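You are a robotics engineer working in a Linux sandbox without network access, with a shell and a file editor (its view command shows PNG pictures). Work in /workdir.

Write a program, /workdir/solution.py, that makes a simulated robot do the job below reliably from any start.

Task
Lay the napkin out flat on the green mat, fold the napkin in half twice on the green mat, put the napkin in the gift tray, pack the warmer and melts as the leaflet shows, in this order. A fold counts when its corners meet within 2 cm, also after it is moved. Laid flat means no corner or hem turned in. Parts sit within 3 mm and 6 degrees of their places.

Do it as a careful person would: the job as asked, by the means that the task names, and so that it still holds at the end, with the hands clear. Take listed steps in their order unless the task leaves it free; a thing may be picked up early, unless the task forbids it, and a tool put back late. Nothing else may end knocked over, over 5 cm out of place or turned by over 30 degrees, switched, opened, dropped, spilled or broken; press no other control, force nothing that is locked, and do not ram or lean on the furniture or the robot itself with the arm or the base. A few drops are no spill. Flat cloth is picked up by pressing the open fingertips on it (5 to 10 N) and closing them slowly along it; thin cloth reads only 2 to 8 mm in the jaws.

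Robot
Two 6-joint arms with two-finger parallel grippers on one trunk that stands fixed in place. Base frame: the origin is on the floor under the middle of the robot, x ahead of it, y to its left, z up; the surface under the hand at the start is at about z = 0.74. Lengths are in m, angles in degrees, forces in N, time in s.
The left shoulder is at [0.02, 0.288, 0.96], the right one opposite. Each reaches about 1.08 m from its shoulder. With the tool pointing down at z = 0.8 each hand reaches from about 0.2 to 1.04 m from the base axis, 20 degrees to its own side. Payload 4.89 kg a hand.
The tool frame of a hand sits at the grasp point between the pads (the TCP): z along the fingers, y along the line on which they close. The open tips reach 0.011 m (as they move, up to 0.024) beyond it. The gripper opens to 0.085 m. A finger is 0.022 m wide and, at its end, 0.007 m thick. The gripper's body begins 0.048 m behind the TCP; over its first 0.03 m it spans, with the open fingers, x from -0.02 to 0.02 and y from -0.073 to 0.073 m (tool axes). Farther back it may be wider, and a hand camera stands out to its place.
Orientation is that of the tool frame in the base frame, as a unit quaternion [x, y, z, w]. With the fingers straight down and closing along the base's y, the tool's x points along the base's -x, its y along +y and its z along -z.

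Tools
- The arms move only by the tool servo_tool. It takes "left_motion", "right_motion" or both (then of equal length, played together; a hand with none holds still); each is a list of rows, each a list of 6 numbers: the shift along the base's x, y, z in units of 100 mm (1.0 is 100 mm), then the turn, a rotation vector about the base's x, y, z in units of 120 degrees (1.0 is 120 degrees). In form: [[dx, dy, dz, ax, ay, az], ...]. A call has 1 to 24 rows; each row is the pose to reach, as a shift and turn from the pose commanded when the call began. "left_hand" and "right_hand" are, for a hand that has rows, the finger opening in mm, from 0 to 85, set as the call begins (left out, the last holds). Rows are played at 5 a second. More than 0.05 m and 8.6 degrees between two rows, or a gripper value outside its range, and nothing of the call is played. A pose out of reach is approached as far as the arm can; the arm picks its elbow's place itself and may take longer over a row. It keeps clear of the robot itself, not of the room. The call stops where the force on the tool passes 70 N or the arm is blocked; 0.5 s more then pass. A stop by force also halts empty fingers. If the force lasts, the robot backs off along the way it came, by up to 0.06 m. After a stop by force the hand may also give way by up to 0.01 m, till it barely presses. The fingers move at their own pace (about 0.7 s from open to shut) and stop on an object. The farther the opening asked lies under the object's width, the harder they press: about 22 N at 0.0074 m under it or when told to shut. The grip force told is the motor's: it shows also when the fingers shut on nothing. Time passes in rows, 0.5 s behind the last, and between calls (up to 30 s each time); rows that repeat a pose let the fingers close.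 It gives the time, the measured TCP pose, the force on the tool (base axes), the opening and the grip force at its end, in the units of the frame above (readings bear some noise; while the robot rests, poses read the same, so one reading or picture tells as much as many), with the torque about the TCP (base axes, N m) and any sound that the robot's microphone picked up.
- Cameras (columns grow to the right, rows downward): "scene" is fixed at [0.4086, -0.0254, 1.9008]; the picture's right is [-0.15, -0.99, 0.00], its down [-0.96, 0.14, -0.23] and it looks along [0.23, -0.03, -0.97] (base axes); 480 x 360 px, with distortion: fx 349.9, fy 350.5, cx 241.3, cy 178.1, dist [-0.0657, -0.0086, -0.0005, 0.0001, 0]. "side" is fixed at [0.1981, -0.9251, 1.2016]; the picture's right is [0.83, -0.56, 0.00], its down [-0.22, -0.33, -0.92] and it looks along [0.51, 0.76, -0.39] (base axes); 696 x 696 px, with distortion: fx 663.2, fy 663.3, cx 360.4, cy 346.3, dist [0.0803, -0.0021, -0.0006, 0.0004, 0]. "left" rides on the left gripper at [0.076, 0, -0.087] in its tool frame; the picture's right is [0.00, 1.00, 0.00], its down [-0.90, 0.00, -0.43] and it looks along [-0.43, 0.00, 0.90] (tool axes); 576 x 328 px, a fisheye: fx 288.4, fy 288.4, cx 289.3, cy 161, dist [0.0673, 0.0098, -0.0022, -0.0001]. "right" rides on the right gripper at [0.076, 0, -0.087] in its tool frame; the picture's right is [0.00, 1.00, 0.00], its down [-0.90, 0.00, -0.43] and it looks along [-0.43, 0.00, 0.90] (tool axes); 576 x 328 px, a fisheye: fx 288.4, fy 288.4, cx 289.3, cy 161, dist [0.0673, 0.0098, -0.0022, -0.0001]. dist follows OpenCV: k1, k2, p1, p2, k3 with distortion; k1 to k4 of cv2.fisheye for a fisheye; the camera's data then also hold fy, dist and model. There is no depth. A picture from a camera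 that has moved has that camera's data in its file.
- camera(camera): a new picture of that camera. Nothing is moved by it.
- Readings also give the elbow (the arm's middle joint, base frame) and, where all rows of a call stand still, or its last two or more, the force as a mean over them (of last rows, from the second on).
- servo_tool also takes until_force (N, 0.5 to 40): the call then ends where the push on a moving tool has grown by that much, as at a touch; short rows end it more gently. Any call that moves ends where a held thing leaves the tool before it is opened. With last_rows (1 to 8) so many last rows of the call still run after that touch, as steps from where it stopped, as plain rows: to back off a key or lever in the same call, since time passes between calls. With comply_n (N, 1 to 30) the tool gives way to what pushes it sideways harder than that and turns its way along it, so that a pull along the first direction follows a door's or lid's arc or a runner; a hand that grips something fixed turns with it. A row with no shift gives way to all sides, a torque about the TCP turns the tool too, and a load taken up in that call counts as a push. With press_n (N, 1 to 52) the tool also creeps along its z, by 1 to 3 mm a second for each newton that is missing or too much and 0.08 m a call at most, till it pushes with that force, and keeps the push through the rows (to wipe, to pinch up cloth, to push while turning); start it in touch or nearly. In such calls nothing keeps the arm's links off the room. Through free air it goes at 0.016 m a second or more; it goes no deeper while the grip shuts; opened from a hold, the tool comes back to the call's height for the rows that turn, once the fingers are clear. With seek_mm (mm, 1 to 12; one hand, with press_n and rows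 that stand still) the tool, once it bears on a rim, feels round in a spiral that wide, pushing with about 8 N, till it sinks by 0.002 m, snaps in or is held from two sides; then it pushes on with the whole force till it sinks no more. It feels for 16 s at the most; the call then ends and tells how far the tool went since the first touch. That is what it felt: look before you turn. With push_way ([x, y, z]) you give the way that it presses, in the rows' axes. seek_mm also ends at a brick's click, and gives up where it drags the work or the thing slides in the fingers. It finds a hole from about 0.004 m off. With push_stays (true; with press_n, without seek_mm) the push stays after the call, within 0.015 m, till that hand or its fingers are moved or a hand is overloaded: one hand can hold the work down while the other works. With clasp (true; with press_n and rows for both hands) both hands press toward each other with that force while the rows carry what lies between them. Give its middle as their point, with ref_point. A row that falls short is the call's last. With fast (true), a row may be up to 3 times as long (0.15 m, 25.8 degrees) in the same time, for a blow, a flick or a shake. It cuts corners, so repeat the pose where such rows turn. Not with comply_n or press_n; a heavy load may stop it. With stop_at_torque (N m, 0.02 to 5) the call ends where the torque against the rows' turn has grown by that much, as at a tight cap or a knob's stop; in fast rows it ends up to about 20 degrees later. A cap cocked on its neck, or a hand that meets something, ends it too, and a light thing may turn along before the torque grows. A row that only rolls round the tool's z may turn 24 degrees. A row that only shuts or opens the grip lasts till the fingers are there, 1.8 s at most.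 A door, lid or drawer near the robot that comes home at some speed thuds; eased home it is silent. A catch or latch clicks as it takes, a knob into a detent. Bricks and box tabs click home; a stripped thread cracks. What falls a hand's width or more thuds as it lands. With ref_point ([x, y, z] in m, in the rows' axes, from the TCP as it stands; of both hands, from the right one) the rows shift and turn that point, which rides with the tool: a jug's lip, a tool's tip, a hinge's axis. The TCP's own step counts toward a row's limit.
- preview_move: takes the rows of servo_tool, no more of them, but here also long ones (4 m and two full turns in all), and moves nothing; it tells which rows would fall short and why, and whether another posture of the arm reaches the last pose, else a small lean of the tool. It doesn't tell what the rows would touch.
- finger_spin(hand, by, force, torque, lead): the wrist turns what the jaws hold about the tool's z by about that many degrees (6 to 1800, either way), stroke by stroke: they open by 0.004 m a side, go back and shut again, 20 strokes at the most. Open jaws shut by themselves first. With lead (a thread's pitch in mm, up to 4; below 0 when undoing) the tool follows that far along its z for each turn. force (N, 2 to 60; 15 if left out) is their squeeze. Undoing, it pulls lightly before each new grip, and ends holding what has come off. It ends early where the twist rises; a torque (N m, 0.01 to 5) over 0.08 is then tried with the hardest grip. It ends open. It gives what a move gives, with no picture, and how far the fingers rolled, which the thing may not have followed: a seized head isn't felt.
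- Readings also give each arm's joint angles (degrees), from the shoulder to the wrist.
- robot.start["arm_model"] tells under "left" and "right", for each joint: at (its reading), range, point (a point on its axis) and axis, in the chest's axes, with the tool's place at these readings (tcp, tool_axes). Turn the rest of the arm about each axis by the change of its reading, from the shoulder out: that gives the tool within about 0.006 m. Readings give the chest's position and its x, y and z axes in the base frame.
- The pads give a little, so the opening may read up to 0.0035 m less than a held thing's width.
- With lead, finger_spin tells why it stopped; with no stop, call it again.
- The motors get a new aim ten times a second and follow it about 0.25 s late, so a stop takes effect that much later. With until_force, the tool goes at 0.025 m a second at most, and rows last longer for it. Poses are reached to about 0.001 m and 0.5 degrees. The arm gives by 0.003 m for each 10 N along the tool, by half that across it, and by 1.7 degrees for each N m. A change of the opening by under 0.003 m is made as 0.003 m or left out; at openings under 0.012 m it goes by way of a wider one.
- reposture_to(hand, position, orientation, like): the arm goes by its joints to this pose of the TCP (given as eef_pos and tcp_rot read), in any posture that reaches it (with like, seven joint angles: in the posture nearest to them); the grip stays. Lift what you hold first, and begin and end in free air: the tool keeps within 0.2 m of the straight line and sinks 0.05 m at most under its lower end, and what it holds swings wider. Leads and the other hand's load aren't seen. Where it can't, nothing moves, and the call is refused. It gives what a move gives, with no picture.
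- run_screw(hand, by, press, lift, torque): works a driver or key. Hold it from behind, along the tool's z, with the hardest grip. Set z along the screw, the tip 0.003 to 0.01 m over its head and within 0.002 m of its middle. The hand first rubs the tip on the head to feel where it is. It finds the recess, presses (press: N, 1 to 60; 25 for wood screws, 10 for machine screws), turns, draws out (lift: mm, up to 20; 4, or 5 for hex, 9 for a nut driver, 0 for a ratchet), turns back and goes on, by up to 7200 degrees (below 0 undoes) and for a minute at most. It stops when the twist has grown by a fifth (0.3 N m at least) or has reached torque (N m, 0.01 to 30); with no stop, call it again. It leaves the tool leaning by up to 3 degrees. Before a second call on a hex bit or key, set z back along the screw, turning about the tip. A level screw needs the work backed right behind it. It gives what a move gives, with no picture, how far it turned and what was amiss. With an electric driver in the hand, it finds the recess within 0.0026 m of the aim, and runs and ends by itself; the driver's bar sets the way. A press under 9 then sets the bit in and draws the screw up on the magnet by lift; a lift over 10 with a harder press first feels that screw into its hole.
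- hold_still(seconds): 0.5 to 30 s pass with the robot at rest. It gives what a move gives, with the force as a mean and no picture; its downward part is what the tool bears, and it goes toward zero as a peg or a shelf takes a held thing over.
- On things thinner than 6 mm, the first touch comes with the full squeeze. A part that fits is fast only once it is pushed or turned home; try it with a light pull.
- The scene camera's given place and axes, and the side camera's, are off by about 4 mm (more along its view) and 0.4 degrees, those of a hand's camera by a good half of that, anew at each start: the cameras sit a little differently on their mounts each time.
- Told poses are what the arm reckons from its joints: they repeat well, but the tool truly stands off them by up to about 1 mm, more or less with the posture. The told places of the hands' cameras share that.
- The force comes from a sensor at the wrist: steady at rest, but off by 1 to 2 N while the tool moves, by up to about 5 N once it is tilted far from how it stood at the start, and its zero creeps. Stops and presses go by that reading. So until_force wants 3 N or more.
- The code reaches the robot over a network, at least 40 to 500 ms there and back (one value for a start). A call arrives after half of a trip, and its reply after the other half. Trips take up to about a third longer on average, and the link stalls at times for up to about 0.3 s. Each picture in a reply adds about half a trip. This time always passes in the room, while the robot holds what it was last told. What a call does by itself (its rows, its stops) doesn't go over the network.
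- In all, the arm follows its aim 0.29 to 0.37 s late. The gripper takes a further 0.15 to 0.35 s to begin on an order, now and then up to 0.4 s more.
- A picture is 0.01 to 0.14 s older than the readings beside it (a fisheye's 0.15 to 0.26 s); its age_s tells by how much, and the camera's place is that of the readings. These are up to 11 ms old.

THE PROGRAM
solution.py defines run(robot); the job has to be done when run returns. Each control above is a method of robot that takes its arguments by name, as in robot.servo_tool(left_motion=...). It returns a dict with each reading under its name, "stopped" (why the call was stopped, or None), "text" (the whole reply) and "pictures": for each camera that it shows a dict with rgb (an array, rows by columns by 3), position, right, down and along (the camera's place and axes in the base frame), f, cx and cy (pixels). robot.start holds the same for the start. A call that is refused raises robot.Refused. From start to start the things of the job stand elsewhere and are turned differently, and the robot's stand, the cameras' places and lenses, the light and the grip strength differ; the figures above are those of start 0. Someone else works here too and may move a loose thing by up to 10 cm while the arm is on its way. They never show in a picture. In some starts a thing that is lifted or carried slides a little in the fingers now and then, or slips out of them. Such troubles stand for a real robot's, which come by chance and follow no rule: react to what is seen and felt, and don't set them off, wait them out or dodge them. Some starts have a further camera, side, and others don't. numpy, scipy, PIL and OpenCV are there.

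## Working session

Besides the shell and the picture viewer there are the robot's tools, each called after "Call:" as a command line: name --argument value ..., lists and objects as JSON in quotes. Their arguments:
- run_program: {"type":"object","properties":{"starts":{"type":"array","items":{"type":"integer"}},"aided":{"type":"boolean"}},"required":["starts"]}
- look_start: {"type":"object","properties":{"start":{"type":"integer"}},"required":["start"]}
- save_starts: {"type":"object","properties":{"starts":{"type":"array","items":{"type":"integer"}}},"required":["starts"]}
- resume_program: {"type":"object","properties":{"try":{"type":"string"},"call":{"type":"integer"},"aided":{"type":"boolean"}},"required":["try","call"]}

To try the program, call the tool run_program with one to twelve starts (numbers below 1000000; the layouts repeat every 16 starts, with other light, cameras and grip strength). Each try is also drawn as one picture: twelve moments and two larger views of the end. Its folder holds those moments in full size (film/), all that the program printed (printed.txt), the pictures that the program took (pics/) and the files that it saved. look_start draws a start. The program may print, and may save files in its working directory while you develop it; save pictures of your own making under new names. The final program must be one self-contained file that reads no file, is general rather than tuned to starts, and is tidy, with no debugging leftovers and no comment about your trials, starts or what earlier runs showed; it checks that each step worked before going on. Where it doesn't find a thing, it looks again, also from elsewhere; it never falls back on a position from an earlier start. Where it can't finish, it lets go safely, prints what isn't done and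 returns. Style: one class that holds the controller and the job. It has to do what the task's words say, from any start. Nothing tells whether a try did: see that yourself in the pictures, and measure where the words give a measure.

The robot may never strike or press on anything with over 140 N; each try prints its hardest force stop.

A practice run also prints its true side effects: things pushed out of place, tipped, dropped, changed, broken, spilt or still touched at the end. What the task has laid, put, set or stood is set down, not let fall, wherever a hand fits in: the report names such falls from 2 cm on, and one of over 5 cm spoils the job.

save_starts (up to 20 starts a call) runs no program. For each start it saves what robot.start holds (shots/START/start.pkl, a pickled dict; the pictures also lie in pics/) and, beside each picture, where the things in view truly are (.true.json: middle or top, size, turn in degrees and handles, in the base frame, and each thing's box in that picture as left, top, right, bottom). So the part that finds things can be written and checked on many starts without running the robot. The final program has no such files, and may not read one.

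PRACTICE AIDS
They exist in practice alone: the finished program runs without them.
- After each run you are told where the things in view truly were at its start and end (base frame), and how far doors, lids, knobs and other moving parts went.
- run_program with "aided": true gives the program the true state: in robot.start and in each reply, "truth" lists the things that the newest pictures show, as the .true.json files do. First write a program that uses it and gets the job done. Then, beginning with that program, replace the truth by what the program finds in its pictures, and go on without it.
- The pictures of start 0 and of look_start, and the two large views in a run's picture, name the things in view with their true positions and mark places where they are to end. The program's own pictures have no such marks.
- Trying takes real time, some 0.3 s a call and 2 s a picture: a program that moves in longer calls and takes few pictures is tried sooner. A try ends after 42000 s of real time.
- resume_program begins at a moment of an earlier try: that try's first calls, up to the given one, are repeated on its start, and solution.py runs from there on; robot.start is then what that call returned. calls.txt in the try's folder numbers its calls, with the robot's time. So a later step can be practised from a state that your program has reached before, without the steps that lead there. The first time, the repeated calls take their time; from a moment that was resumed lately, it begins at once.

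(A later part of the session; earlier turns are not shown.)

```bash
cd /workdir && cat src/a2_parts.py; cat src/run37.py
```

```text
BOARD = 0.752
BLOCK = 0.772          # the top of the tray's socket block
RIM = 0.778
BAY_FLOOR = 0.758
TRAY = np.array([0.317, 0.222])
BAY = -0.047           # from the tray's middle to that of its bay, along x
UP = np.array([0, 0, 1.0, 0, 0, 0])


# profile and rims: circles (radius, height); hue and vivid: see likeness; seat: from the tray's middle;
# mouth: the circle (radius, z) that the part goes into; hold: the fingertips' height on the part.
class Part(namedtuple("Part", "profile rims hue vivid seat mouth hold")):
    radius = property(lambda self: max(self.profile)[0])
    half = property(lambda self: self.profile[-1][1] / 2)


MELT = ([(0.0138, 0.0), (0.0145, 0.001), (0.0145, 0.0178), (0.012, 0.021)], [(0.0145, 0.018)])
PARTS = {
    "tealight": Part([(0.019, 0.0), (0.019, 0.017)], [(0.019, 0.017)], 84, 0.55,
                     (0.105, 0.0548, 0.758), (0.0296, BLOCK), 0.011),
    "warmer": Part([(0.029, 0.0), (0.029, 0.0576)], [(0.029, 0.0576), (0.0244, 0.0576)], 183, 0.2,
                   (0.105, 0.0548, 0.765), (0.0296, BLOCK), 0.03),
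    "dish": Part([(0.024, 0.0), (0.0292, 0.008), (0.0292, 0.021)], [(0.0292, 0.021)], None, 0.0,
                 (0.105, 0.0548, 0.816), (0.0291, 0.8226), 0.009),
    "red melt": Part(*MELT, 1, 0.7, (0.105, 0.0548, 0.826), (0.0292, 0.837), 0.012),
    "purple melt": Part(*MELT, -55, 0.45, (0.1304, -0.0718, 0.765), (0.0157, BLOCK), 0.009),
    "orange melt": Part(*MELT, 59, 0.6, (0.1304, -0.0201, 0.765), (0.0157, BLOCK), 0.009),
    "green melt": Part(*MELT, 132, 0.35, (0.0796, -0.0718, 0.765), (0.0157, BLOCK), 0.009),
    "pink melt": Part(*MELT, -20, 0.3, (0.0796, -0.0201, 0.765), (0.0157, BLOCK), 0.009),
}


def circle(radius, z, x=0.0, y=0.0):
    return np.column_stack([radius * unit(np.arange(0, 360, 7.5)).T + (x, y), np.full(48, z)])


def nudged(pic, error):
    """The picture with its camera shifted and turned a little, in the camera's own axes."""
    axes = np.array([pic["right"], pic["down"], pic["along"]])
    right, down, along = Rotation.from_rotvec(error[3:]).as_matrix() @ axes
    return dict(pic, position=pic["position"] + error[:3] @ axes, right=right, down=down, along=along)


def finger_reach(opening):
    """How far the fingertips stand beyond the TCP."""
    return 0.057 * np.sqrt(1 - (opening / 0.114 - 0.096) ** 2) - 0.0322


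def hand_boxes(opening):
    """Points on boxes, in the tool frame: three round each finger, one round the body, one round the camera."""
    half, tip = opening / 2, finger_reach(opening)
    boxes = [((-x, x), side * (half + np.array(y)), z) for side in (-1, 1) for x, y, z in (
        (0.011, (0.0, 0.008), (-0.03, tip)), (0.016, (0.0, 0.016), (-0.04, tip - 0.02)),
        (0.02, (0.0, 0.032), (-0.06, tip - 0.034)))]
    boxes += [((-0.035, 0.035), (-0.066, 0.066), (-0.1, -0.05)), ((0.05, 0.1), (-0.025, 0.025), (-0.11, -0.07))]
    return [np.stack(np.meshgrid(*(np.linspace(*ends, 3) for ends in box)), -1).reshape(-1, 3) for box in boxes]


def sample(image, pixels):
    pixels = pixels.astype(np.float32)
    return cv2.remap(image, pixels[..., 0], pixels[..., 1], cv2.INTER_LINEAR)


def likeness(part, rgb):
    """From 0 to 1: how well colours suit a part, by their hue and vividness, or by being white."""
    red, yellow = tints(rgb)
    vivid, hue = np.hypot(red, yellow - 0.07), np.degrees(np.arctan2(yellow - 0.07, red))
    if part.hue is None:
        return np.clip((rgb[..., 2] - 120) / 80, 0, 1) * np.clip((0.3 - vivid) / 0.12, 0, 1)
    return np.exp(-0.5 * (wrap(hue - part.hue) / 11) ** 2) * np.clip((vivid - part.vivid) / 0.15, 0, 1)


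class Shape:
    """Circles that bound a solid, and circles that show as edges, to be fitted to pictures.

    A state is the shape's position, its rotation vector and six numbers by which the camera is nudged.
    """

    def __init__(self, solid, rims):
        self.solid = np.concatenate(solid) if solid else None
        self.rims = rims

    @staticmethod
    def pixels(pic, points, state):
        return project(nudged(pic, state[6:]), Rotation.from_rotvec(state[3:6]).apply(points) + state[:3])

    def edges(self, pic, state):
        """The points of the shape that lie on edges in a picture, and the normals of these edges."""
        loops = []
        if self.solid is not None:
            uv = self.pixels(pic, self.solid, state)
            hull = cv2.convexHull(uv.astype(np.float32), returnPoints=False).ravel()
            hull = np.append(hull, hull[0])
            run = np.append(0.0, np.cumsum(norm(np.diff(uv[hull], axis=0))))
            stops = np.linspace(0.0, run[-1], 64, endpoint=False)
            loops.append(np.column_stack([np.interp(stops, run, column) for column in self.solid[hull].T]))
        eye = Rotation.from_rotvec(state[3:6]).inv().apply(pic["position"] - state[:3])
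        loops += [rim for rim in self.rims if eye[2] - rim[0, 2] > 0.2 * norm(eye - rim[0])]
        ways = np.concatenate([np.roll(uv, 1, 0) - np.roll(uv, -1, 0)
                               for uv in (self.pixels(pic, loop, state) for loop in loops)])
        return np.concatenate(loops), ways[:, ::-1] * (1, -1) / np.maximum(norm(ways), 1e-9)[:, None]

    @staticmethod
    def contrast(pic, pixels, normals):
        return norm(sample(pic["lab"], pixels + normals) - sample(pic["lab"], pixels - normals))

    def snap(self, pics, state, within):
        """The level shift of a state that puts the edges on the most contrast."""
        shifts = np.pad(grid((0, 0), within, within, 0.001).reshape(-1, 2), ((0, 0), (0, 1)))
        score = np.zeros(len(shifts))
        for pic in pics:
            points, normals = self.edges(pic, state)
            pixels = project(pic, Rotation.from_rotvec(state[3:6]).apply(points) + state[:3] + shifts[:, None])
            score += (np.sqrt(self.contrast(pic, pixels, normals)) * (sample(pic["free"], pixels) == 255)).sum(1)
        return state + np.pad(shifts[np.argmax(score)], (0, 9))

    def fit(self, pics, state, spread, reaches=(4, 2.5, 1.5)):
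        """The state that suits the pictures best, and the share of its edges that they bear out.

        spread tells how far each number of the state may be off; zero keeps it fixed.
        """
        spread, change = np.pad(spread, (0, 12 - len(spread))), np.zeros(12)
        free = spread > 0
        for reach in reaches:
            found, offered = [], 0
            for pic in pics:
                points, normals = self.edges(pic, state + change)
                steps = np.arange(-reach - 1, reach + 1.01, 0.2)
                lines = self.pixels(pic, points, state + change)[:, None] + steps[:, None] * normals[:, None]
                strength = self.contrast(pic, lines, normals[:, None])
                best = np.argmax(strength * (1 - 0.3 * (steps / steps[-1]) ** 2), 1)
                rows = np.arange(len(best))
                shown = (sample(pic["free"], lines) == 255).all(1)
                good = shown & (strength[rows, best] > 3.0) & (np.abs(steps[best]) < reach + 0.7)
                found.append((pic, points[good], normals[good], lines[rows, best][good]))
                offered += shown.sum()
            if sum(len(entry[1]) for entry in found) < 20:
                return state, 0.0

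            def misses(scaled):
                change[free] = scaled * spread[free]
                off = np.concatenate([((self.pixels(pic, points, state + change) - seen) * normals).sum(1)
                                      for pic, points, normals, seen in found if len(points)])
                return np.append(off / (0.25 + off ** 2) ** 0.25, scaled)

            result = optimize.least_squares(misses, change[free] / spread[free], max_nfev=12)
            off = misses(result.x)[:-free.sum()]
        return state + change, np.exp(-(off / 0.9) ** 4).sum() / offered


def body(part, sunk=0.0):
    """The shape of a part about its middle, without what is sunk into a socket."""
    return Shape([circle(radius, max(z, sunk) - part.half) for radius, z in part.profile],
                 [circle(radius, z - part.half) for radius, z in part.rims])


def sockets(names):
    return Shape([], [circle(*PARTS[name].mouth, *PARTS[name].seat[:2]) for name in names if PARTS[name].mouth[1] == BLOCK])


def state_at(position, turn=(0.0, 0.0, 0.0)):
    return np.concatenate([position, turn, np.zeros(6)])


def axis_of(state):
    return Rotation.from_rotvec(state[3:6]).apply([0.0, 0.0, 1.0])


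def upended(state):
    return state_at(state[:3], (Rotation.from_rotvec(state[3:6]) * Rotation.from_rotvec([np.pi, 0.0, 0.0])).as_rotvec())


def tilt_of(state):
    return np.degrees(np.arccos(np.clip(axis_of(state)[2], -1, 1)))


def run(robot):
    c=Dev(robot); c.fits=[]; c.CAP=1560; j=start_no(); c.leeway=lambda: 1.25
    var={113:'C',114:'B',115:'C',116:'F',118:'C',120:'B',121:'F',122:'C',123:'B',119:'F'}.get(j,'CBF'[j%3]); c.w('VAR',var)
    def corners(): return np.array(c.true('napkin')['own_corners'])
    def hem(corner,kind):
        turn=np.degrees(c.tray[5]); along,left=unit(turn),unit(turn+90)
        def at(out,up,opening=0.0,lean=0.0):
            return c.fingers('right',corner+0.009*along+out*left,BAY_FLOOR-TABLE+up,turn,-lean*left,opening)
        if (corner-c.on_tray(BAY,0.0))@left>0.086 or (corner-c.on_tray(BAY,0.0))@along<-0.097: c.note('hem noroom'); return
        if kind=='C':
            c.move(at(-0.002,0.05,0.024),opening=0.024); c.move(at(-0.002,0.0045,0.024),speed=0.12)
            c.stay(['right'],grip=0); c.look('right'); c.note(f"hem C shut {c.width('right')}")
            c.move(at(-0.015,0.025,0,10),at(-0.05,0.046,0,42),speed=0.08); c.look('right'); c.note(f"hem C peeled {c.width('right')}",side=True)
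            c.move(at(-0.015,0.025,0,22),at(-0.002,0.004,0,12),speed=0.08); c.look('right'); c.note('hem C back')
            c.stay(['right'],grip=14); c.move(at(0.008,0.03,0.014,12),at(0.008,0.06,0.014),speed=0.08)
        else:
            w=0.022 if kind=='B' else 0.038; o=-w/2-0.0035
            c.move(at(o-0.006,0.05,w),opening=w); c.move(at(o-0.004,0.017,w),at(o+0.004,0.011,w),at(o+0.008,0.004,w),speed=0.06)
            c.bear_down(['right'],7); c.look('right'); c.note('hem '+kind+' pressed')
            def still(opening):
                d=5*(c.width('right')-max(opening,0.004))*-left
                c.call('servo_tool',right_motion=[[*d.tolist(),0.0,0.0,0.0,0.0]],right_hand=1000*opening,press_n=7)
            still(0.0); c.look('right'); c.note(f"hem {kind} shut {c.width('right')}")
            still(w if kind=='B' else 0.026); c.look('right'); c.note('hem '+kind+' open')
            c.move(c.pose('right')+0.05*UP,speed=0.12)
    even=c.even_out
    def trial():
        a=even()
        for kind in (var,'C' if var!='C' else 'B'):
            ends=c.corner_in_tray(0.0); c.note('hem before')
            if ends is None or corners()[:,2].max()<BAY_FLOOR+0.009: break
            hem(ends[1],kind); c.corner_in_tray(0.07); c.corner_in_tray(0.0); c.note('hem after '+kind)
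        raise TimeoutError
    c.even_out=trial
    turn_over=c.turn_over; fixed=[]
    def fix(cloth):
        k=c.corners(cloth)
        if not fixed:
            for i in (0,3): c.view(k[i]['tip']-(0.0,0.06),0.93,-90,'left'); c.note(f'over{i}')
        C=corners(); far=C[np.argsort(C[:,0])[2:]]
        if far[:,2].max()>TABLE+0.012 and not fixed:
            fixed.append(1); c.note('fix before')
            ok=c.pinch({'left':(k[3]['tip'],k[3]['inward'])},INSET,press=9); c.look('left'); c.note(f"fix pinched {ok} {c.width('left')}")
            if ok: c.smooth_corners(['left'])
            c.view(k[3]['tip']-(0.0,0.06),0.93,-90,'left'); c.note('fix after'); return True
        fixed.clear()
        return turn_over(cloth)
    c.turn_over=fix
    try: c.get_bearings() and c.pack_napkin()
    except TimeoutError: print('cap')
```

```bash
cd /workdir && ls runs | tail -8; cat runs/058*/printed.txt; echo; cat runs/059*/printed.txt; ls runs/059*/ runs/059*/pics | head -80; cat ga.py; python3 ga.py 057 2>&1 | tail -60
```

```text
057_start118
057_start119
057_start120
057_start121
057_start122
057_start123
058_start114
059_start114
True
folded                   L1  163,  48, 1 |   0,  5, 4 |  0,  6,14 | -8,  1,13 w 0.0443
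pressed 0.038 7          L1  162,  48, 0 |   0,  5, 1 |  5,  6, 1 | -9,  1,17 w 0.0387
shut                     L1  155,  46, 1 |  -4,  3,10 |-21,  6, 2 |-33,  6,27 w 0.0028
open 0.038               L1  162,  47, 0 |  -2,  5, 1 |  3,  6, 1 |-24,  7,27 w 0.0381
after                    L1  161,  49, 1 |  -2,  6, 3 |  3,  6, 5 |-18,  5,27 w 0.0381
pressed 0.05 7           L1  161,  49, 0 |  -2,  6, 1 |  3,  7, 3 | -5,  6, 2 w 0.0505
shut                     L1  120,  54, 1 |  -4,  4, 1 | -3,  8, 3 |-13,  1, 3 w 0.004
open 0.05                L1  158,  52, 0 |  -3,  5, 1 |  0,  8, 3 | -8,  3, 2 w 0.0496
after                    L1  158,  52, 1 |  -3,  5, 2 |  0,  7, 6 | -6,  4, 6 w 0.0496

True
folded                   L1  146,  51, 1 |  -4,  6, 4 | 22,-12,15 | 12,-18,22 w 0.044
   seen [[167.0, 51.0], [167.0, 30.0]]
pressed 0.05 7           L1  146,  51, 1 |  -4,  6, 5 | 27,-11, 1 | 19,-16, 1 w 0.0505
after                    L1  146,  51, 1 |  -4,  6, 4 | 24,-11,12 | 18,-15,12 w 0.0499
   seen [[168.0, 51.0], [168.0, 34.0]]
pressed 0.05 7           L1  146,  51, 1 |  -4,  6, 3 | 27,-11, 1 | 20,-15, 1 w 0.0505
shut                     L1  127,  47, 0 |   2,  7, 4 | 12, -8, 6 | -4,-11, 2 w 0.0087
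open                     L1  125,  50, 0 |  -2,  6, 5 | 22, -2, 6 |  9, -8, 6 w 0.0499
after                    L1  127,  52, 1 |  -3,  6, 8 | 23, -3, 5 | 14, -7, 5 w 0.0499
   seen [[150.0, 56.0], [120.0, 43.0]]
misfold 0.8329777805247861
True
stowed                   L1 -191,-286, 1 | -11,-22, 6 |  0,  2, 9 | -3,-10, 6 w 0.0477
0.008606601717798217
evened                   L1 -191,-285, 1 | -11,-22, 5 | -2, 13, 7 | -3,  7, 6 w 0.0477
[165s c245.8] N10 stagger [ 0. 20.] flap 0  [[142, 58, 4], [168, 39, 15], [158, 33, 22], [146, 51, 1]]
[188s c256.3] N11 stagger [ 0.  16.5] flap 0  [[142, 58, 4], [170, 40, 12], [164, 36, 12], [146, 51, 1]]
[235s c271.5] N12 stagger [30. 13.] flap 0  [[124, 59, 8], [150, 49, 5], [141, 45, 5], [127, 52, 1]]
[434s c324.6] N21 stagger [14.5  7. ] flap 0  [[-203, -309, 24], [-192, -284, 27], [-195, -297, 24], [-192, -286, 19]]
[437s c327.3] N22 stagger [14.5  7. ] flap 0  [[-203, -309, 24], [-192, -284, 27], [-195, -297, 24], [-192, -286, 19]]
[437s c327.3] N23 even 15 h6 shift [-4. 12.]   [[-203, -309, 24], [-192, -284, 27], [-195, -297, 24], [-192, -286, 19]]
[460s c338.2] N24 stagger [10.   6.5] flap 0  [[-203, -309, 24], [-190, -276, 27], [-194, -287, 24], [-192, -286, 19]]
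[463s c341.5] N25 stagger [33.  5.] flap 0  [[-203, -309, 24], [-190, -276, 27], [-194, -287, 24], [-192, -286, 19]]
[463s c341.5] N26 even 31 h0 shift [-4. 16.]   [[-203, -309, 24], [-190, -276, 27], [-194, -287, 24], [-192, -286, 19]]
[496s c353.5] N27 stagger [1. 6.] flap 0  [[-203, -308, 23], [-194, -272, 25], [-195, -278, 24], [-192, -285, 19]]
[498s c356.8] N28 stagger [5.  4.5] flap 0  [[-203, -308, 23], [-194, -272, 25], [-195, -278, 24], [-192, -285, 19]]
[498s c356.8] N29 even 9 h0 shift [-3.  0.]   [[-203, -308, 23], [-194, -272, 25], [-195, -278, 24], [-192, -285, 19]]
runs/059_start114/:
calls.txt
film
film.png
log.txt
n03.png
n04.png
n05.png
n16.png
pics
printed.txt
solution.py
truth.txt

runs/059_start114/pics:
127_left.json
127_left.png
129_left.json
129_left.png
130_right.json
130_right.png
137_left.json
137_left.png
138_right.json
138_right.png
140_left.json
140_left.png
142_left.json
142_left.png
143_right.json
143_right.png
145_left.json
145_left.png
146_right.json
146_right.png
149_left.json
149_left.png
150_right.json
150_right.png
152_left.json
152_left.png
153_right.json
153_right.png
160_left.json
160_left.png
162_right.json
162_right.png
170_left.json
170_left.png
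171_right.json
171_right.png
176_left.json
176_left.png
177_left.json
177_left.png
182_left.json
182_left.png
187_left.json
187_left.png
188_left.json
188_left.png
193_left.json
193_left.png
195_left.json
195_left.png
197_left.json
197_left.png
202_left.json
202_left.png
203_left.json
203_left.png
205_left.json
205_left.png
207_left.json
207_left.png
208_right.json
208_right.png
217_left.json
217_left.png
218_right.json
import sys,re,glob,ast,numpy as np
from itertools import combinations as cb
def sp(C): return max(np.linalg.norm(a-b) for a,b in cb(C,2)), max(np.linalg.norm((a-b)[:2]) for a,b in cb(C,2))
def f1(C):
    e=lambda i,j: np.linalg.norm(C[i]-C[j]); return min(max(e(0,1),e(2,3)),max(e(0,3),e(1,2)))
for r in sys.argv[1:]:
  for d in sorted(glob.glob(f'runs/{r}_*')):
    prev=None; st=[]; g=''
    for l in open(d+'/log.txt'):
        if 'GATE flat' in l: g=l.split('GATE ')[1].strip()
        if 'GATE mat' in l or 'GATE tray' in l:
            print(d[-3:],f'  c{c:.0f}',l.split('GATE ')[1].strip().ljust(10),'true %2.0f/%2.0f'%sp(C),' '.join(st),''.join('(%d,%d,%d)'%tuple(x) for x in C),g.split()[-1] if 'mat' in l else ''); st=[]
        m=re.match(r'\[\d+s c([\d.]+)\] N(\d+) (.*?) ?(area [\d.]+)? ?TRUE open (\S+) top (\S+) (\[\[.*\]\])',l)
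        if not m: continue
        t=m.group(3); C=np.array(ast.literal_eval(m.group(7))); c=float(m.group(1))
        if t.startswith(('stagger','even')): st.append(f'[N{m.group(2)} {t.split(" extent")[0].replace("stagger ","")}'+(' T%.0f/%.0f'%sp(C) if t[0]=='e' else '')+']')
        if t.startswith('tail'): print(d[-3:],'     ',t)
        if t.startswith('SEEN'):
            if prev=='0': print(d[-3:],f'c{c:.0f} F1 {t[5]} gate',g.split()[3],'true %.0f'%f1(C),t[6:].replace('one',''))
            if prev=='1' and t[5]=='N' and float(g.split()[-1])>=1.5: print(d[-3:],f'  c{c:.0f} F2 rejected',g,'true %2.0f/%2.0f'%sp(C))
            prev=t[5]
Traceback (most recent call last):
  File "/workdir/ga.py", line 19, in <module>
    if prev=='0': print(d[-3:],f'c{c:.0f} F1 {t[5]} gate',g.split()[3],'true %.0f'%f1(C),t[6:].replace('one',''))
                                                          ~~~~~~~~~^^^
IndexError: list index out of range
```

```bash
cd /workdir && cat ws.py; python3 ws.py 056 057 2>&1 | tail -30; cat cz.py
```

```text
import sys,re,glob,numpy as np
# pinch widths at the shut, and whether the hold was lost before the next opening
rows=[]
for d in sorted(sum((glob.glob(f'runs/{r}_*') for r in sys.argv[1:]),[])):
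    cur={}; last=''
    for l in open(d+'/log.txt'):
        m=re.search(r'\] N\d+ (\S+)',l)
        if m: last=m.group(1)
        if 'servo_tool' not in l: continue
        for h in ('left','right'):
            m=re.search(r'\|'+h[0]+r' \[([^]]*)\].*?w([\d.e-]+) g([\d.]+)',l)
            if not m: continue
            w=float(m.group(2)); z=float(m.group(1).split(',')[2]); o=re.search(f"'{h}_hand': ([\\d.]+)",l)
            if o and h in cur: rows.append(cur.pop(h))
            if o and float(o.group(1))==0: cur[h]=dict(d=d[5:],kind=last,ws=[w],lost=False,z=z,h=h)
            elif h in cur:
                cur[h]['ws'].append(w); cur[h]['z']=max(z,cur[h]['z'])
                if f'({h} hand): the held thing left' in l: cur[h]['lost']=True
rows=[r for r in rows if r['z']>0.82]
for kind in ('tip','other'):
    R=[r for r in rows if (r['kind']=='tip')==(kind=='tip')]
    for a,b in ((0,1.4),(1.4,1.7),(1.7,2.1),(2.1,3),(3,5),(5,30)):
        q=[r for r in R if a<=r['ws'][0]*1000<b]; print(kind,a,b,len(q),'lost',sum(r['lost'] for r in q),'thin',sum(min(r['ws'])<0.0006 and not r['lost'] for r in q))
for r in rows:
    if r['lost']: print(r['d'],r['h'][0],r['kind'],[round(w*1000,1) for w in r['ws']][:9])
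tip 0 1.4 1 lost 1 thin 0
tip 1.4 1.7 3 lost 0 thin 0
tip 1.7 2.1 30 lost 0 thin 0
tip 2.1 3 38 lost 0 thin 0
tip 3 5 17 lost 1 thin 0
tip 5 30 12 lost 1 thin 0
other 0 1.4 4 lost 1 thin 3
other 1.4 1.7 15 lost 3 thin 2
other 1.7 2.1 119 lost 1 thin 0
other 2.1 3 108 lost 0 thin 1
other 3 5 34 lost 0 thin 0
other 5 30 31 lost 0 thin 0
056_start122 l tip [7.6, 7.6, 0.0]
056_start122 r corner [2.0, 1.1, 1.1, 0.0]
056_start124 r corner [1.6, 1.6, 1.2, 1.2, 1.2, 0.0]
056_start124 r SEEN [1.6, 0.0]
056_start124 r SEEN [1.6, 1.2, 1.2, 1.2, 0.0]
056_start124 r corner [1.2, 1.2, 0.0]
057_start116 l tip [4.4, 4.4, 0.0]
057_start119 l tip [1.3, 1.3, 0.3, 0.0]
import sys,re,json,cv2,numpy as np,pk,solution as S
# cz.py OUT cols halfpx run:picno ... : crops of raw pictures round the true open corner, true corners marked
out,cols,h=sys.argv[1],int(sys.argv[2]),int(sys.argv[3]); ims=[]
for spec in sys.argv[4:]:
    d,n=spec.split(':'); f,t=pk.looks('runs/'+d)[int(n)-1]; p=pk.load(f)
    C=np.array([x for x in t['truth'] if x['name']=='napkin'][0]['own_corners']); uv=S.project(p,C); c=uv.mean(0); k=400/(2*h)
    im=cv2.warpAffine(p['rgb'][...,::-1].copy(),np.array([[k,0,200-k*c[0]],[0,k,200-k*c[1]]]),(400,400),flags=cv2.INTER_CUBIC)
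    for q in uv: cv2.circle(im,tuple(((q-c)*k+200).astype(int).tolist()),2,(255,255,0),-1)
    cv2.putText(im,spec[4:],(2,14),0,0.5,(0,255,255),1); ims.append(im)
while len(ims)%cols: ims.append(ims[0]*0)
cv2.imwrite(out,np.vstack([np.hstack(ims[i:i+cols]) for i in range(0,len(ims),cols)]))
```

```bash
cd /workdir && sed -i "s/gate',g.split()\[3\],'true/gate',(g.split()+['']*4)[3],'true/; s/float(g.split()\[-1\])>=1.5/True/; s/g.split()\[-1\] if 'mat' in l else ''/(g.split() or [''])[-1] if 'mat' in l else ''/" ga.py && python3 ga.py 057 2>&1 | cut -c1-260 | tail -60; grep -hE "N[0-9]+ hem" runs/057*/log.txt | cut -c1-200 | head -70
```

```text
103 c218 F1 1 gate  true 7  0.1 0.1 0.3 0.5 [167 340 158 336] 0.008
103       tail 0.120 end -0.040
105 c207 F1 N gate  true 331  0.3 0.6 0.4 0.4 [293 331 330 335] 0.012
113 c252 F1 N gate  true 18  1.3 1.2 0.2 0.1 [152 339 164 333] 0.014
114 c219 F1 1 gate  true 8  0.2 0.2 0.3 0.3 [165 341 167 334] 0.005
114       tail 0.118 end -0.038
115 c206 F1 N gate  true 19  0.2 0.1 0.5 0.7 [165 332 149 333] 0.013
116 c258 F1 1 gate  true 12  0.3 0.4 0.2 0.2 [167 341 170 333] 0.003
116   c345 F2 rejected  true 23/15
118 c243 F1 1 gate  true 8  0.3 0.1 0.2 0.3 [164 341 164 336] 0.004
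118       tail 0.132 end -0.047
120 c171 F1 1 gate  true 7  0.5 0.1 0.2 0.2 [164 338 167 330] 0.006
120       tail 0.135 end -0.047
121 c187 F1 1 gate  true 15  0.1 0.4 0.2 0.4 [166 338 159 336] 0.006
121   c266 F2 rejected  true 40/36
123 c204 F1 1 gate  true 15  0.5 0.3 0.3 0.7 [159 341 170 335] 0.008
123       tail 0.142 end -0.047
[1409s c382.5] N43 hem before  TRUE open 0.24 top 0.786 [[-214, -296, 18], [-217, -299, 19], [-211, -293, 27], [-212, -296, 33]]
[1409s c382.5] N44 hem noroom  TRUE open 0.24 top 0.786 [[-214, -296, 18], [-217, -299, 19], [-211, -293, 27], [-212, -296, 33]]
[1416s c388.8] N47 hem after B  TRUE open 0.24 top 0.786 [[-214, -296, 18], [-217, -299, 19], [-211, -293, 27], [-212, -296, 33]]
[1419s c391.6] N49 hem before  TRUE open 0.24 top 0.786 [[-214, -296, 18], [-217, -299, 19], [-211, -293, 27], [-212, -296, 33]]
[1419s c391.6] N50 hem noroom  TRUE open 0.24 top 0.786 [[-214, -296, 18], [-217, -299, 19], [-211, -293, 27], [-212, -296, 33]]
[1425s c397.8] N53 hem after C  TRUE open 0.24 top 0.786 [[-214, -296, 18], [-217, -299, 19], [-211, -293, 27], [-212, -296, 33]]
[1443s c345.8] N37 hem before  TRUE open 0.22 top 0.784 [[-184, -289, 19], [-188, -290, 19], [-194, -286, 25], [-190, -287, 25]]
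[1524s c391.3] N45 hem before  TRUE open 0.24 top 0.78 [[-193, -264, 23], [-191, -263, 22], [-189, -272, 30], [-189, -270, 26]]
[1539s c398.0] N46 hem C shut 0.0  TRUE open 0.24 top 0.78 [[-193, -266, 20], [-192, -263, 20], [-189, -270, 22], [-189, -269, 21]]
[1547s c400.4] N47 hem C peeled 0.0  TRUE open 0.24 top 0.78 [[-193, -265, 23], [-191, -263, 23], [-190, -272, 28], [-189, -270, 25]]
[1553s c402.7] N48 hem C back  TRUE open 0.24 top 0.78 [[-193, -265, 20], [-192, -263, 19], [-190, -271, 22], [-189, -270, 21]]
[1140s c335.1] N41 hem before  TRUE open 0.24 top 0.781 [[-187, -264, 33], [-171, -255, 22], [-185, -270, 20], [-184, -260, 29]]
[1140s c335.1] N42 hem noroom  TRUE open 0.24 top 0.781 [[-187, -264, 33], [-171, -255, 22], [-185, -270, 20], [-184, -260, 29]]
[1146s c341.4] N45 hem after B  TRUE open 0.24 top 0.781 [[-187, -264, 33], [-171, -255, 22], [-185, -270, 20], [-184, -260, 29]]
[1150s c344.3] N47 hem before  TRUE open 0.24 top 0.781 [[-187, -264, 33], [-171, -255, 22], [-185, -270, 20], [-184, -260, 29]]
[1150s c344.3] N48 hem noroom  TRUE open 0.24 top 0.781 [[-187, -264, 33], [-171, -255, 22], [-185, -270, 20], [-184, -260, 29]]
[1157s c350.8] N51 hem after C  TRUE open 0.24 top 0.781 [[-187, -264, 33], [-171, -255, 22], [-185, -270, 20], [-184, -260, 29]]
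[1240s c327.8] N37 hem before  TRUE open 0.23 top 0.785 [[-186, -291, 19], [-183, -280, 31], [-182, -282, 40], [-182, -290, 19]]
[1263s c335.2] N38 hem B pressed  TRUE open 0.24 top 0.785 [[-186, -291, 19], [-183, -276, 18], [-181, -275, 19], [-182, -290, 18]]
[1284s c337.1] N39 hem B shut 0.0  TRUE open 0.23 top 0.785 [[-186, -292, 19], [-182, -280, 24], [-182, -283, 30], [-182, -290, 18]]
[1301s c339.1] N40 hem B open  TRUE open 0.24 top 0.784 [[-186, -294, 19], [-182, -278, 20], [-182, -278, 21], [-181, -290, 18]]
[1318s c348.9] N43 hem after B  TRUE open 0.24 top 0.784 [[-186, -292, 19], [-182, -278, 27], [-183, -277, 31], [-181, -290, 19]]
[1321s c351.4] N45 hem before  TRUE open 0.24 top 0.784 [[-186, -292, 19], [-182, -278, 27], [-183, -277, 31], [-181, -290, 19]]
[1341s c358.2] N46 hem C shut 0.0  TRUE open 0.24 top 0.784 [[-186, -292, 19], [-182, -276, 19], [-182, -275, 19], [-181, -290, 18]]
[1352s c360.8] N47 hem C peeled 0.0  TRUE open 0.24 top 0.784 [[-186, -292, 19], [-182, -277, 27], [-183, -277, 31], [-181, -290, 19]]
[1359s c363.3] N48 hem C back  TRUE open 0.24 top 0.784 [[-186, -292, 19], [-182, -276, 21], [-182, -275, 22], [-181, -290, 19]]
[1382s c374.9] N51 hem after C  TRUE open 0.24 top 0.784 [[-186, -292, 19], [-182, -277, 27], [-183, -277, 31], [-181, -290, 19]]
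```

```bash
cd /workdir && python3 ga.py 056 2>&1 | grep -v "F1\|tail" | cut -c1-330 | tail -60
```

```text
113   c254 mat 0.76   true 23/23 [N21 [10.5  1.5] flap 0] (131,46,1)(126,54,1)(149,53,3)(137,53,13) 0.52
113   c328 tray 0.97  true 20/19 [N31 [21.  0.] flap 0] [N32 [18.  0.] flap 0] [N33 even 20 h12 shift [-0. 15.] T22/19] [N34 [16.5  0. ] flap 0] [N35 [13.5  0.5] flap 0] [N36 even 19 h15 shift [-0.  1.] T20/19] (-185,-288,19)(-191,-295,19)(-187,-276,25)(-192,-290,32) 
114   c248 mat 0.64   true 15/10 [N21 [5.  7.5] flap 0] (164,54,2)(165,57,13)(157,51,13)(165,48,1) 0.50
114   c322 tray 0.79  true 20/14 [N31 [26.  3.] flap 0] [N32 [22.   2.5] flap 0] [N33 even 23 h12 shift [ 0. 16.] T29/26] [N34 [11.5  7.5] flap 0] [N35 [6.5 7. ] flap 0] [N36 even 15 h13 shift [-3.  4.] T20/14] (-202,-286,23)(-199,-288,32)(-195,-291,33)(-196,-277,19) 
115   c245 mat 2.46   true 36/35 [N21 [ 0.5 34.5] flap 125] (181,38,11)(170,58,1)(162,67,1)(185,66,14) 0.82
115   c245 F2 rejected flat inf f1 16.98 f2 0.82 true 36/35
115   c500 mat 0.43   true 20/18 [N46 [6. 0.] flap 0] (163,47,9)(159,44,15)(150,43,1)(145,51,2) 0.60
115   c568 tray 0.91  true 20/13 [N56 [25.  0.] flap 0] [N57 [19.5  0. ] flap 8] [N58 even 23 h15 shift [ 0. 16.] T27/23] [N59 [12.5  0. ] flap 0] [N60 [8.5 0. ] flap 0] [N61 even 18 h17 shift [0. 1.] T20/13] (-188,-280,27)(-190,-286,35)(-179,-283,19)(-186,-293,19) 
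116   c297 mat 0.61   true 15/11 [N23 [8. 3.] flap 0] (183,22,13)(192,16,3)(192,24,4)(185,19,1) 0.43
116   c372 tray 0.77  true 17/12 [N33 [20.  0.] flap 0] [N34 [17.  0.] flap 0] [N35 even 17 h9 shift [-0. 14.] T20/19] [N36 [12.5  1.5] flap 0] [N37 [8.5 2. ] flap 0] [N38 even 15 h14 shift [-1.  0.] T17/12] (-186,-279,32)(-177,-271,20)(-185,-275,22)(-182,-276,19) 
117   c1456 F2 rejected flat 9.22 f1 14.84 f2 1.18 true 27/27
118   c294 mat 0.36   true 15/11 [N23 [5. 0.] flap 0] (153,29,2)(146,20,1)(150,20,13)(154,19,1) 0.55
118   c369 tray 0.64  true 20/12 [N33 [24.5  0.5] flap 0] [N34 [20.   0.5] flap 0] [N35 even 23 h14 shift [-0. 16.] T24/19] [N36 [13.   0.5] flap 0] [N37 [10.5  0.5] flap 0] [N38 even 12 h9 shift [-0.  5.] T20/12] (-198,-270,21)(-193,-273,19)(-188,-277,37)(-186,-270,20) 
119   c450 mat 0.5    true 23/18 [N27 [7.  0.5] flap 0] (201,42,21)(199,45,23)(204,44,1)(187,49,9) 0.64
119   c554 tray 0.96  true 21/19 [N37 [32.  0.] flap 0] [N38 [25.  0.] flap 0] [N39 even 30 h20 shift [-0. 16.] T34/22] [N40 [14.5  0. ] flap 0] [N41 [8.5 1. ] flap 0] [N42 even 19 h18 shift [-0.  5.] T21/18] [N43 [12.  1.] flap 0] [N44 [5.5 1. ] flap 0] [N45 even 19 h18 shift [-1.  2.] T21/19] (-182,-286,38)(-186,-286,38)(-187,
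120   c261 mat 1.26   true 18/18 [N21 [17.   4.5] flap 0] (168,33,1)(167,36,2)(185,34,3)(177,30,5) 0.56
120   c261 F2 rejected flat 9.50 f1 15.48 f2 0.56 true 18/18
120   c461 F2 rejected flat 10.40 f1 18.24 f2 1.71 true 38/38
120   c724 mat 0.0    true 27/24 [N64 [0. 0.] flap 0] (154,47,11)(152,46,11)(147,52,14)(133,35,0) 0.62
120   c790 tray 0.68  true 20/17 [N74 [10.  0.] flap 0] [N75 [13.  0.] flap 0] [N76 even 13 h8 shift [ 0. 10.] T20/17] (-184,-283,31)(-182,-284,30)(-193,-294,29)(-183,-280,19) 
121   c300 mat 0.55   true 23/22 [N25 [1.5 7.5] flap 0] (190,19,13)(171,22,1)(169,24,5)(187,15,10) 0.81
121   c366 tray 0.58  true 19/16 [N35 [2.5 8.5] flap 0] [N36 [3. 9.] flap 0] [N37 even 17 h15 shift [-6. -0.] T23/18] [N38 [5.  4.5] flap 0] [N39 [3. 5.] flap 0] [N40 even 11 h10 shift [-2.  1.] T19/16] (-197,-299,30)(-202,-313,19)(-203,-312,23)(-192,-300,28) 
122   c255 mat inf    true 94/93 [N21 [0.  7.5] flap 227] (126,43,1)(129,51,1)(126,44,9)(50,1,3) 0.42
122   c255 F2 rejected flat 8.95 f1 15.46 f2 0.42 true 94/93
122   c602 mat 2.04   true 14/14 [N48 [27.5  7.5] flap 0] (166,42,1)(165,45,6)(171,42,8)(157,40,11) 0.40
122   c602 F2 rejected flat 9.00 f1 15.47 f2 0.40 true 14/14
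122   c1078 mat 0.2    true 23/20 [N86 [2. 2.] flap 0] (175,49,13)(157,52,2)(165,46,1)(176,47,13) 0.81
122   c1152 tray 0.66  true 25/21 [N96 [14.   2.5] flap 0] [N97 [14.   1.5] flap 0] [N98 even 17 h12 shift [-0. 11.] T23/18] [N99 [7.5 4.5] flap 0] [N100 [4.5 3.5] flap 0] [N101 even 13 h12 shift [-1.  2.] T25/21] (-187,-297,32)(-195,-316,19)(-189,-302,19)(-189,-297,34) 
123   c313 mat 0.72   true 19/18 [N23 [10.  1.] flap 0] (147,49,1)(149,43,1)(156,50,13)(165,48,8) 0.54
123   c392 tray 1.01  true 16/13 [N33 [19.  0.] flap 0] [N34 [15.  0.] flap 0] [N35 even 20 h15 shift [ 0. 12.] T21/17] [N36 [13.  0.] flap 0] [N37 [10.  0.] flap 0] [N38 even 20 h18 shift [0. 0.] T16/13] (-183,-285,19)(-179,-283,19)(-189,-284,32)(-182,-273,28) 
123   c642 mat 0.15   true 15/10 [N60 [2.  0.5] flap 0] (146,46,16)(149,44,2)(156,47,5)(152,47,7) 0.55
123   c748 tray 0.68  true 18/16 [N70 [48.  0.] flap 16] [N71 [35.  0.] flap 0] [N72 even 34 h9 shift [ 0. 16.] T41/41] [N73 [36.5  0. ] flap 0] [N74 [23.5  0. ] flap 0] [N75 even 24 h11 shift [ 0. 16.] T30/30] [N76 [24.5  0. ] flap 0] [N77 [10.5  2. ] flap 0] [N78 even 15 h12 shift [0. 7.] T21/20] [N79 [21.   0.5] flap 0] [N80 
124   c456 F2 rejected flat 9.41 f1 14.45 f2 1.14 true 28/28
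```

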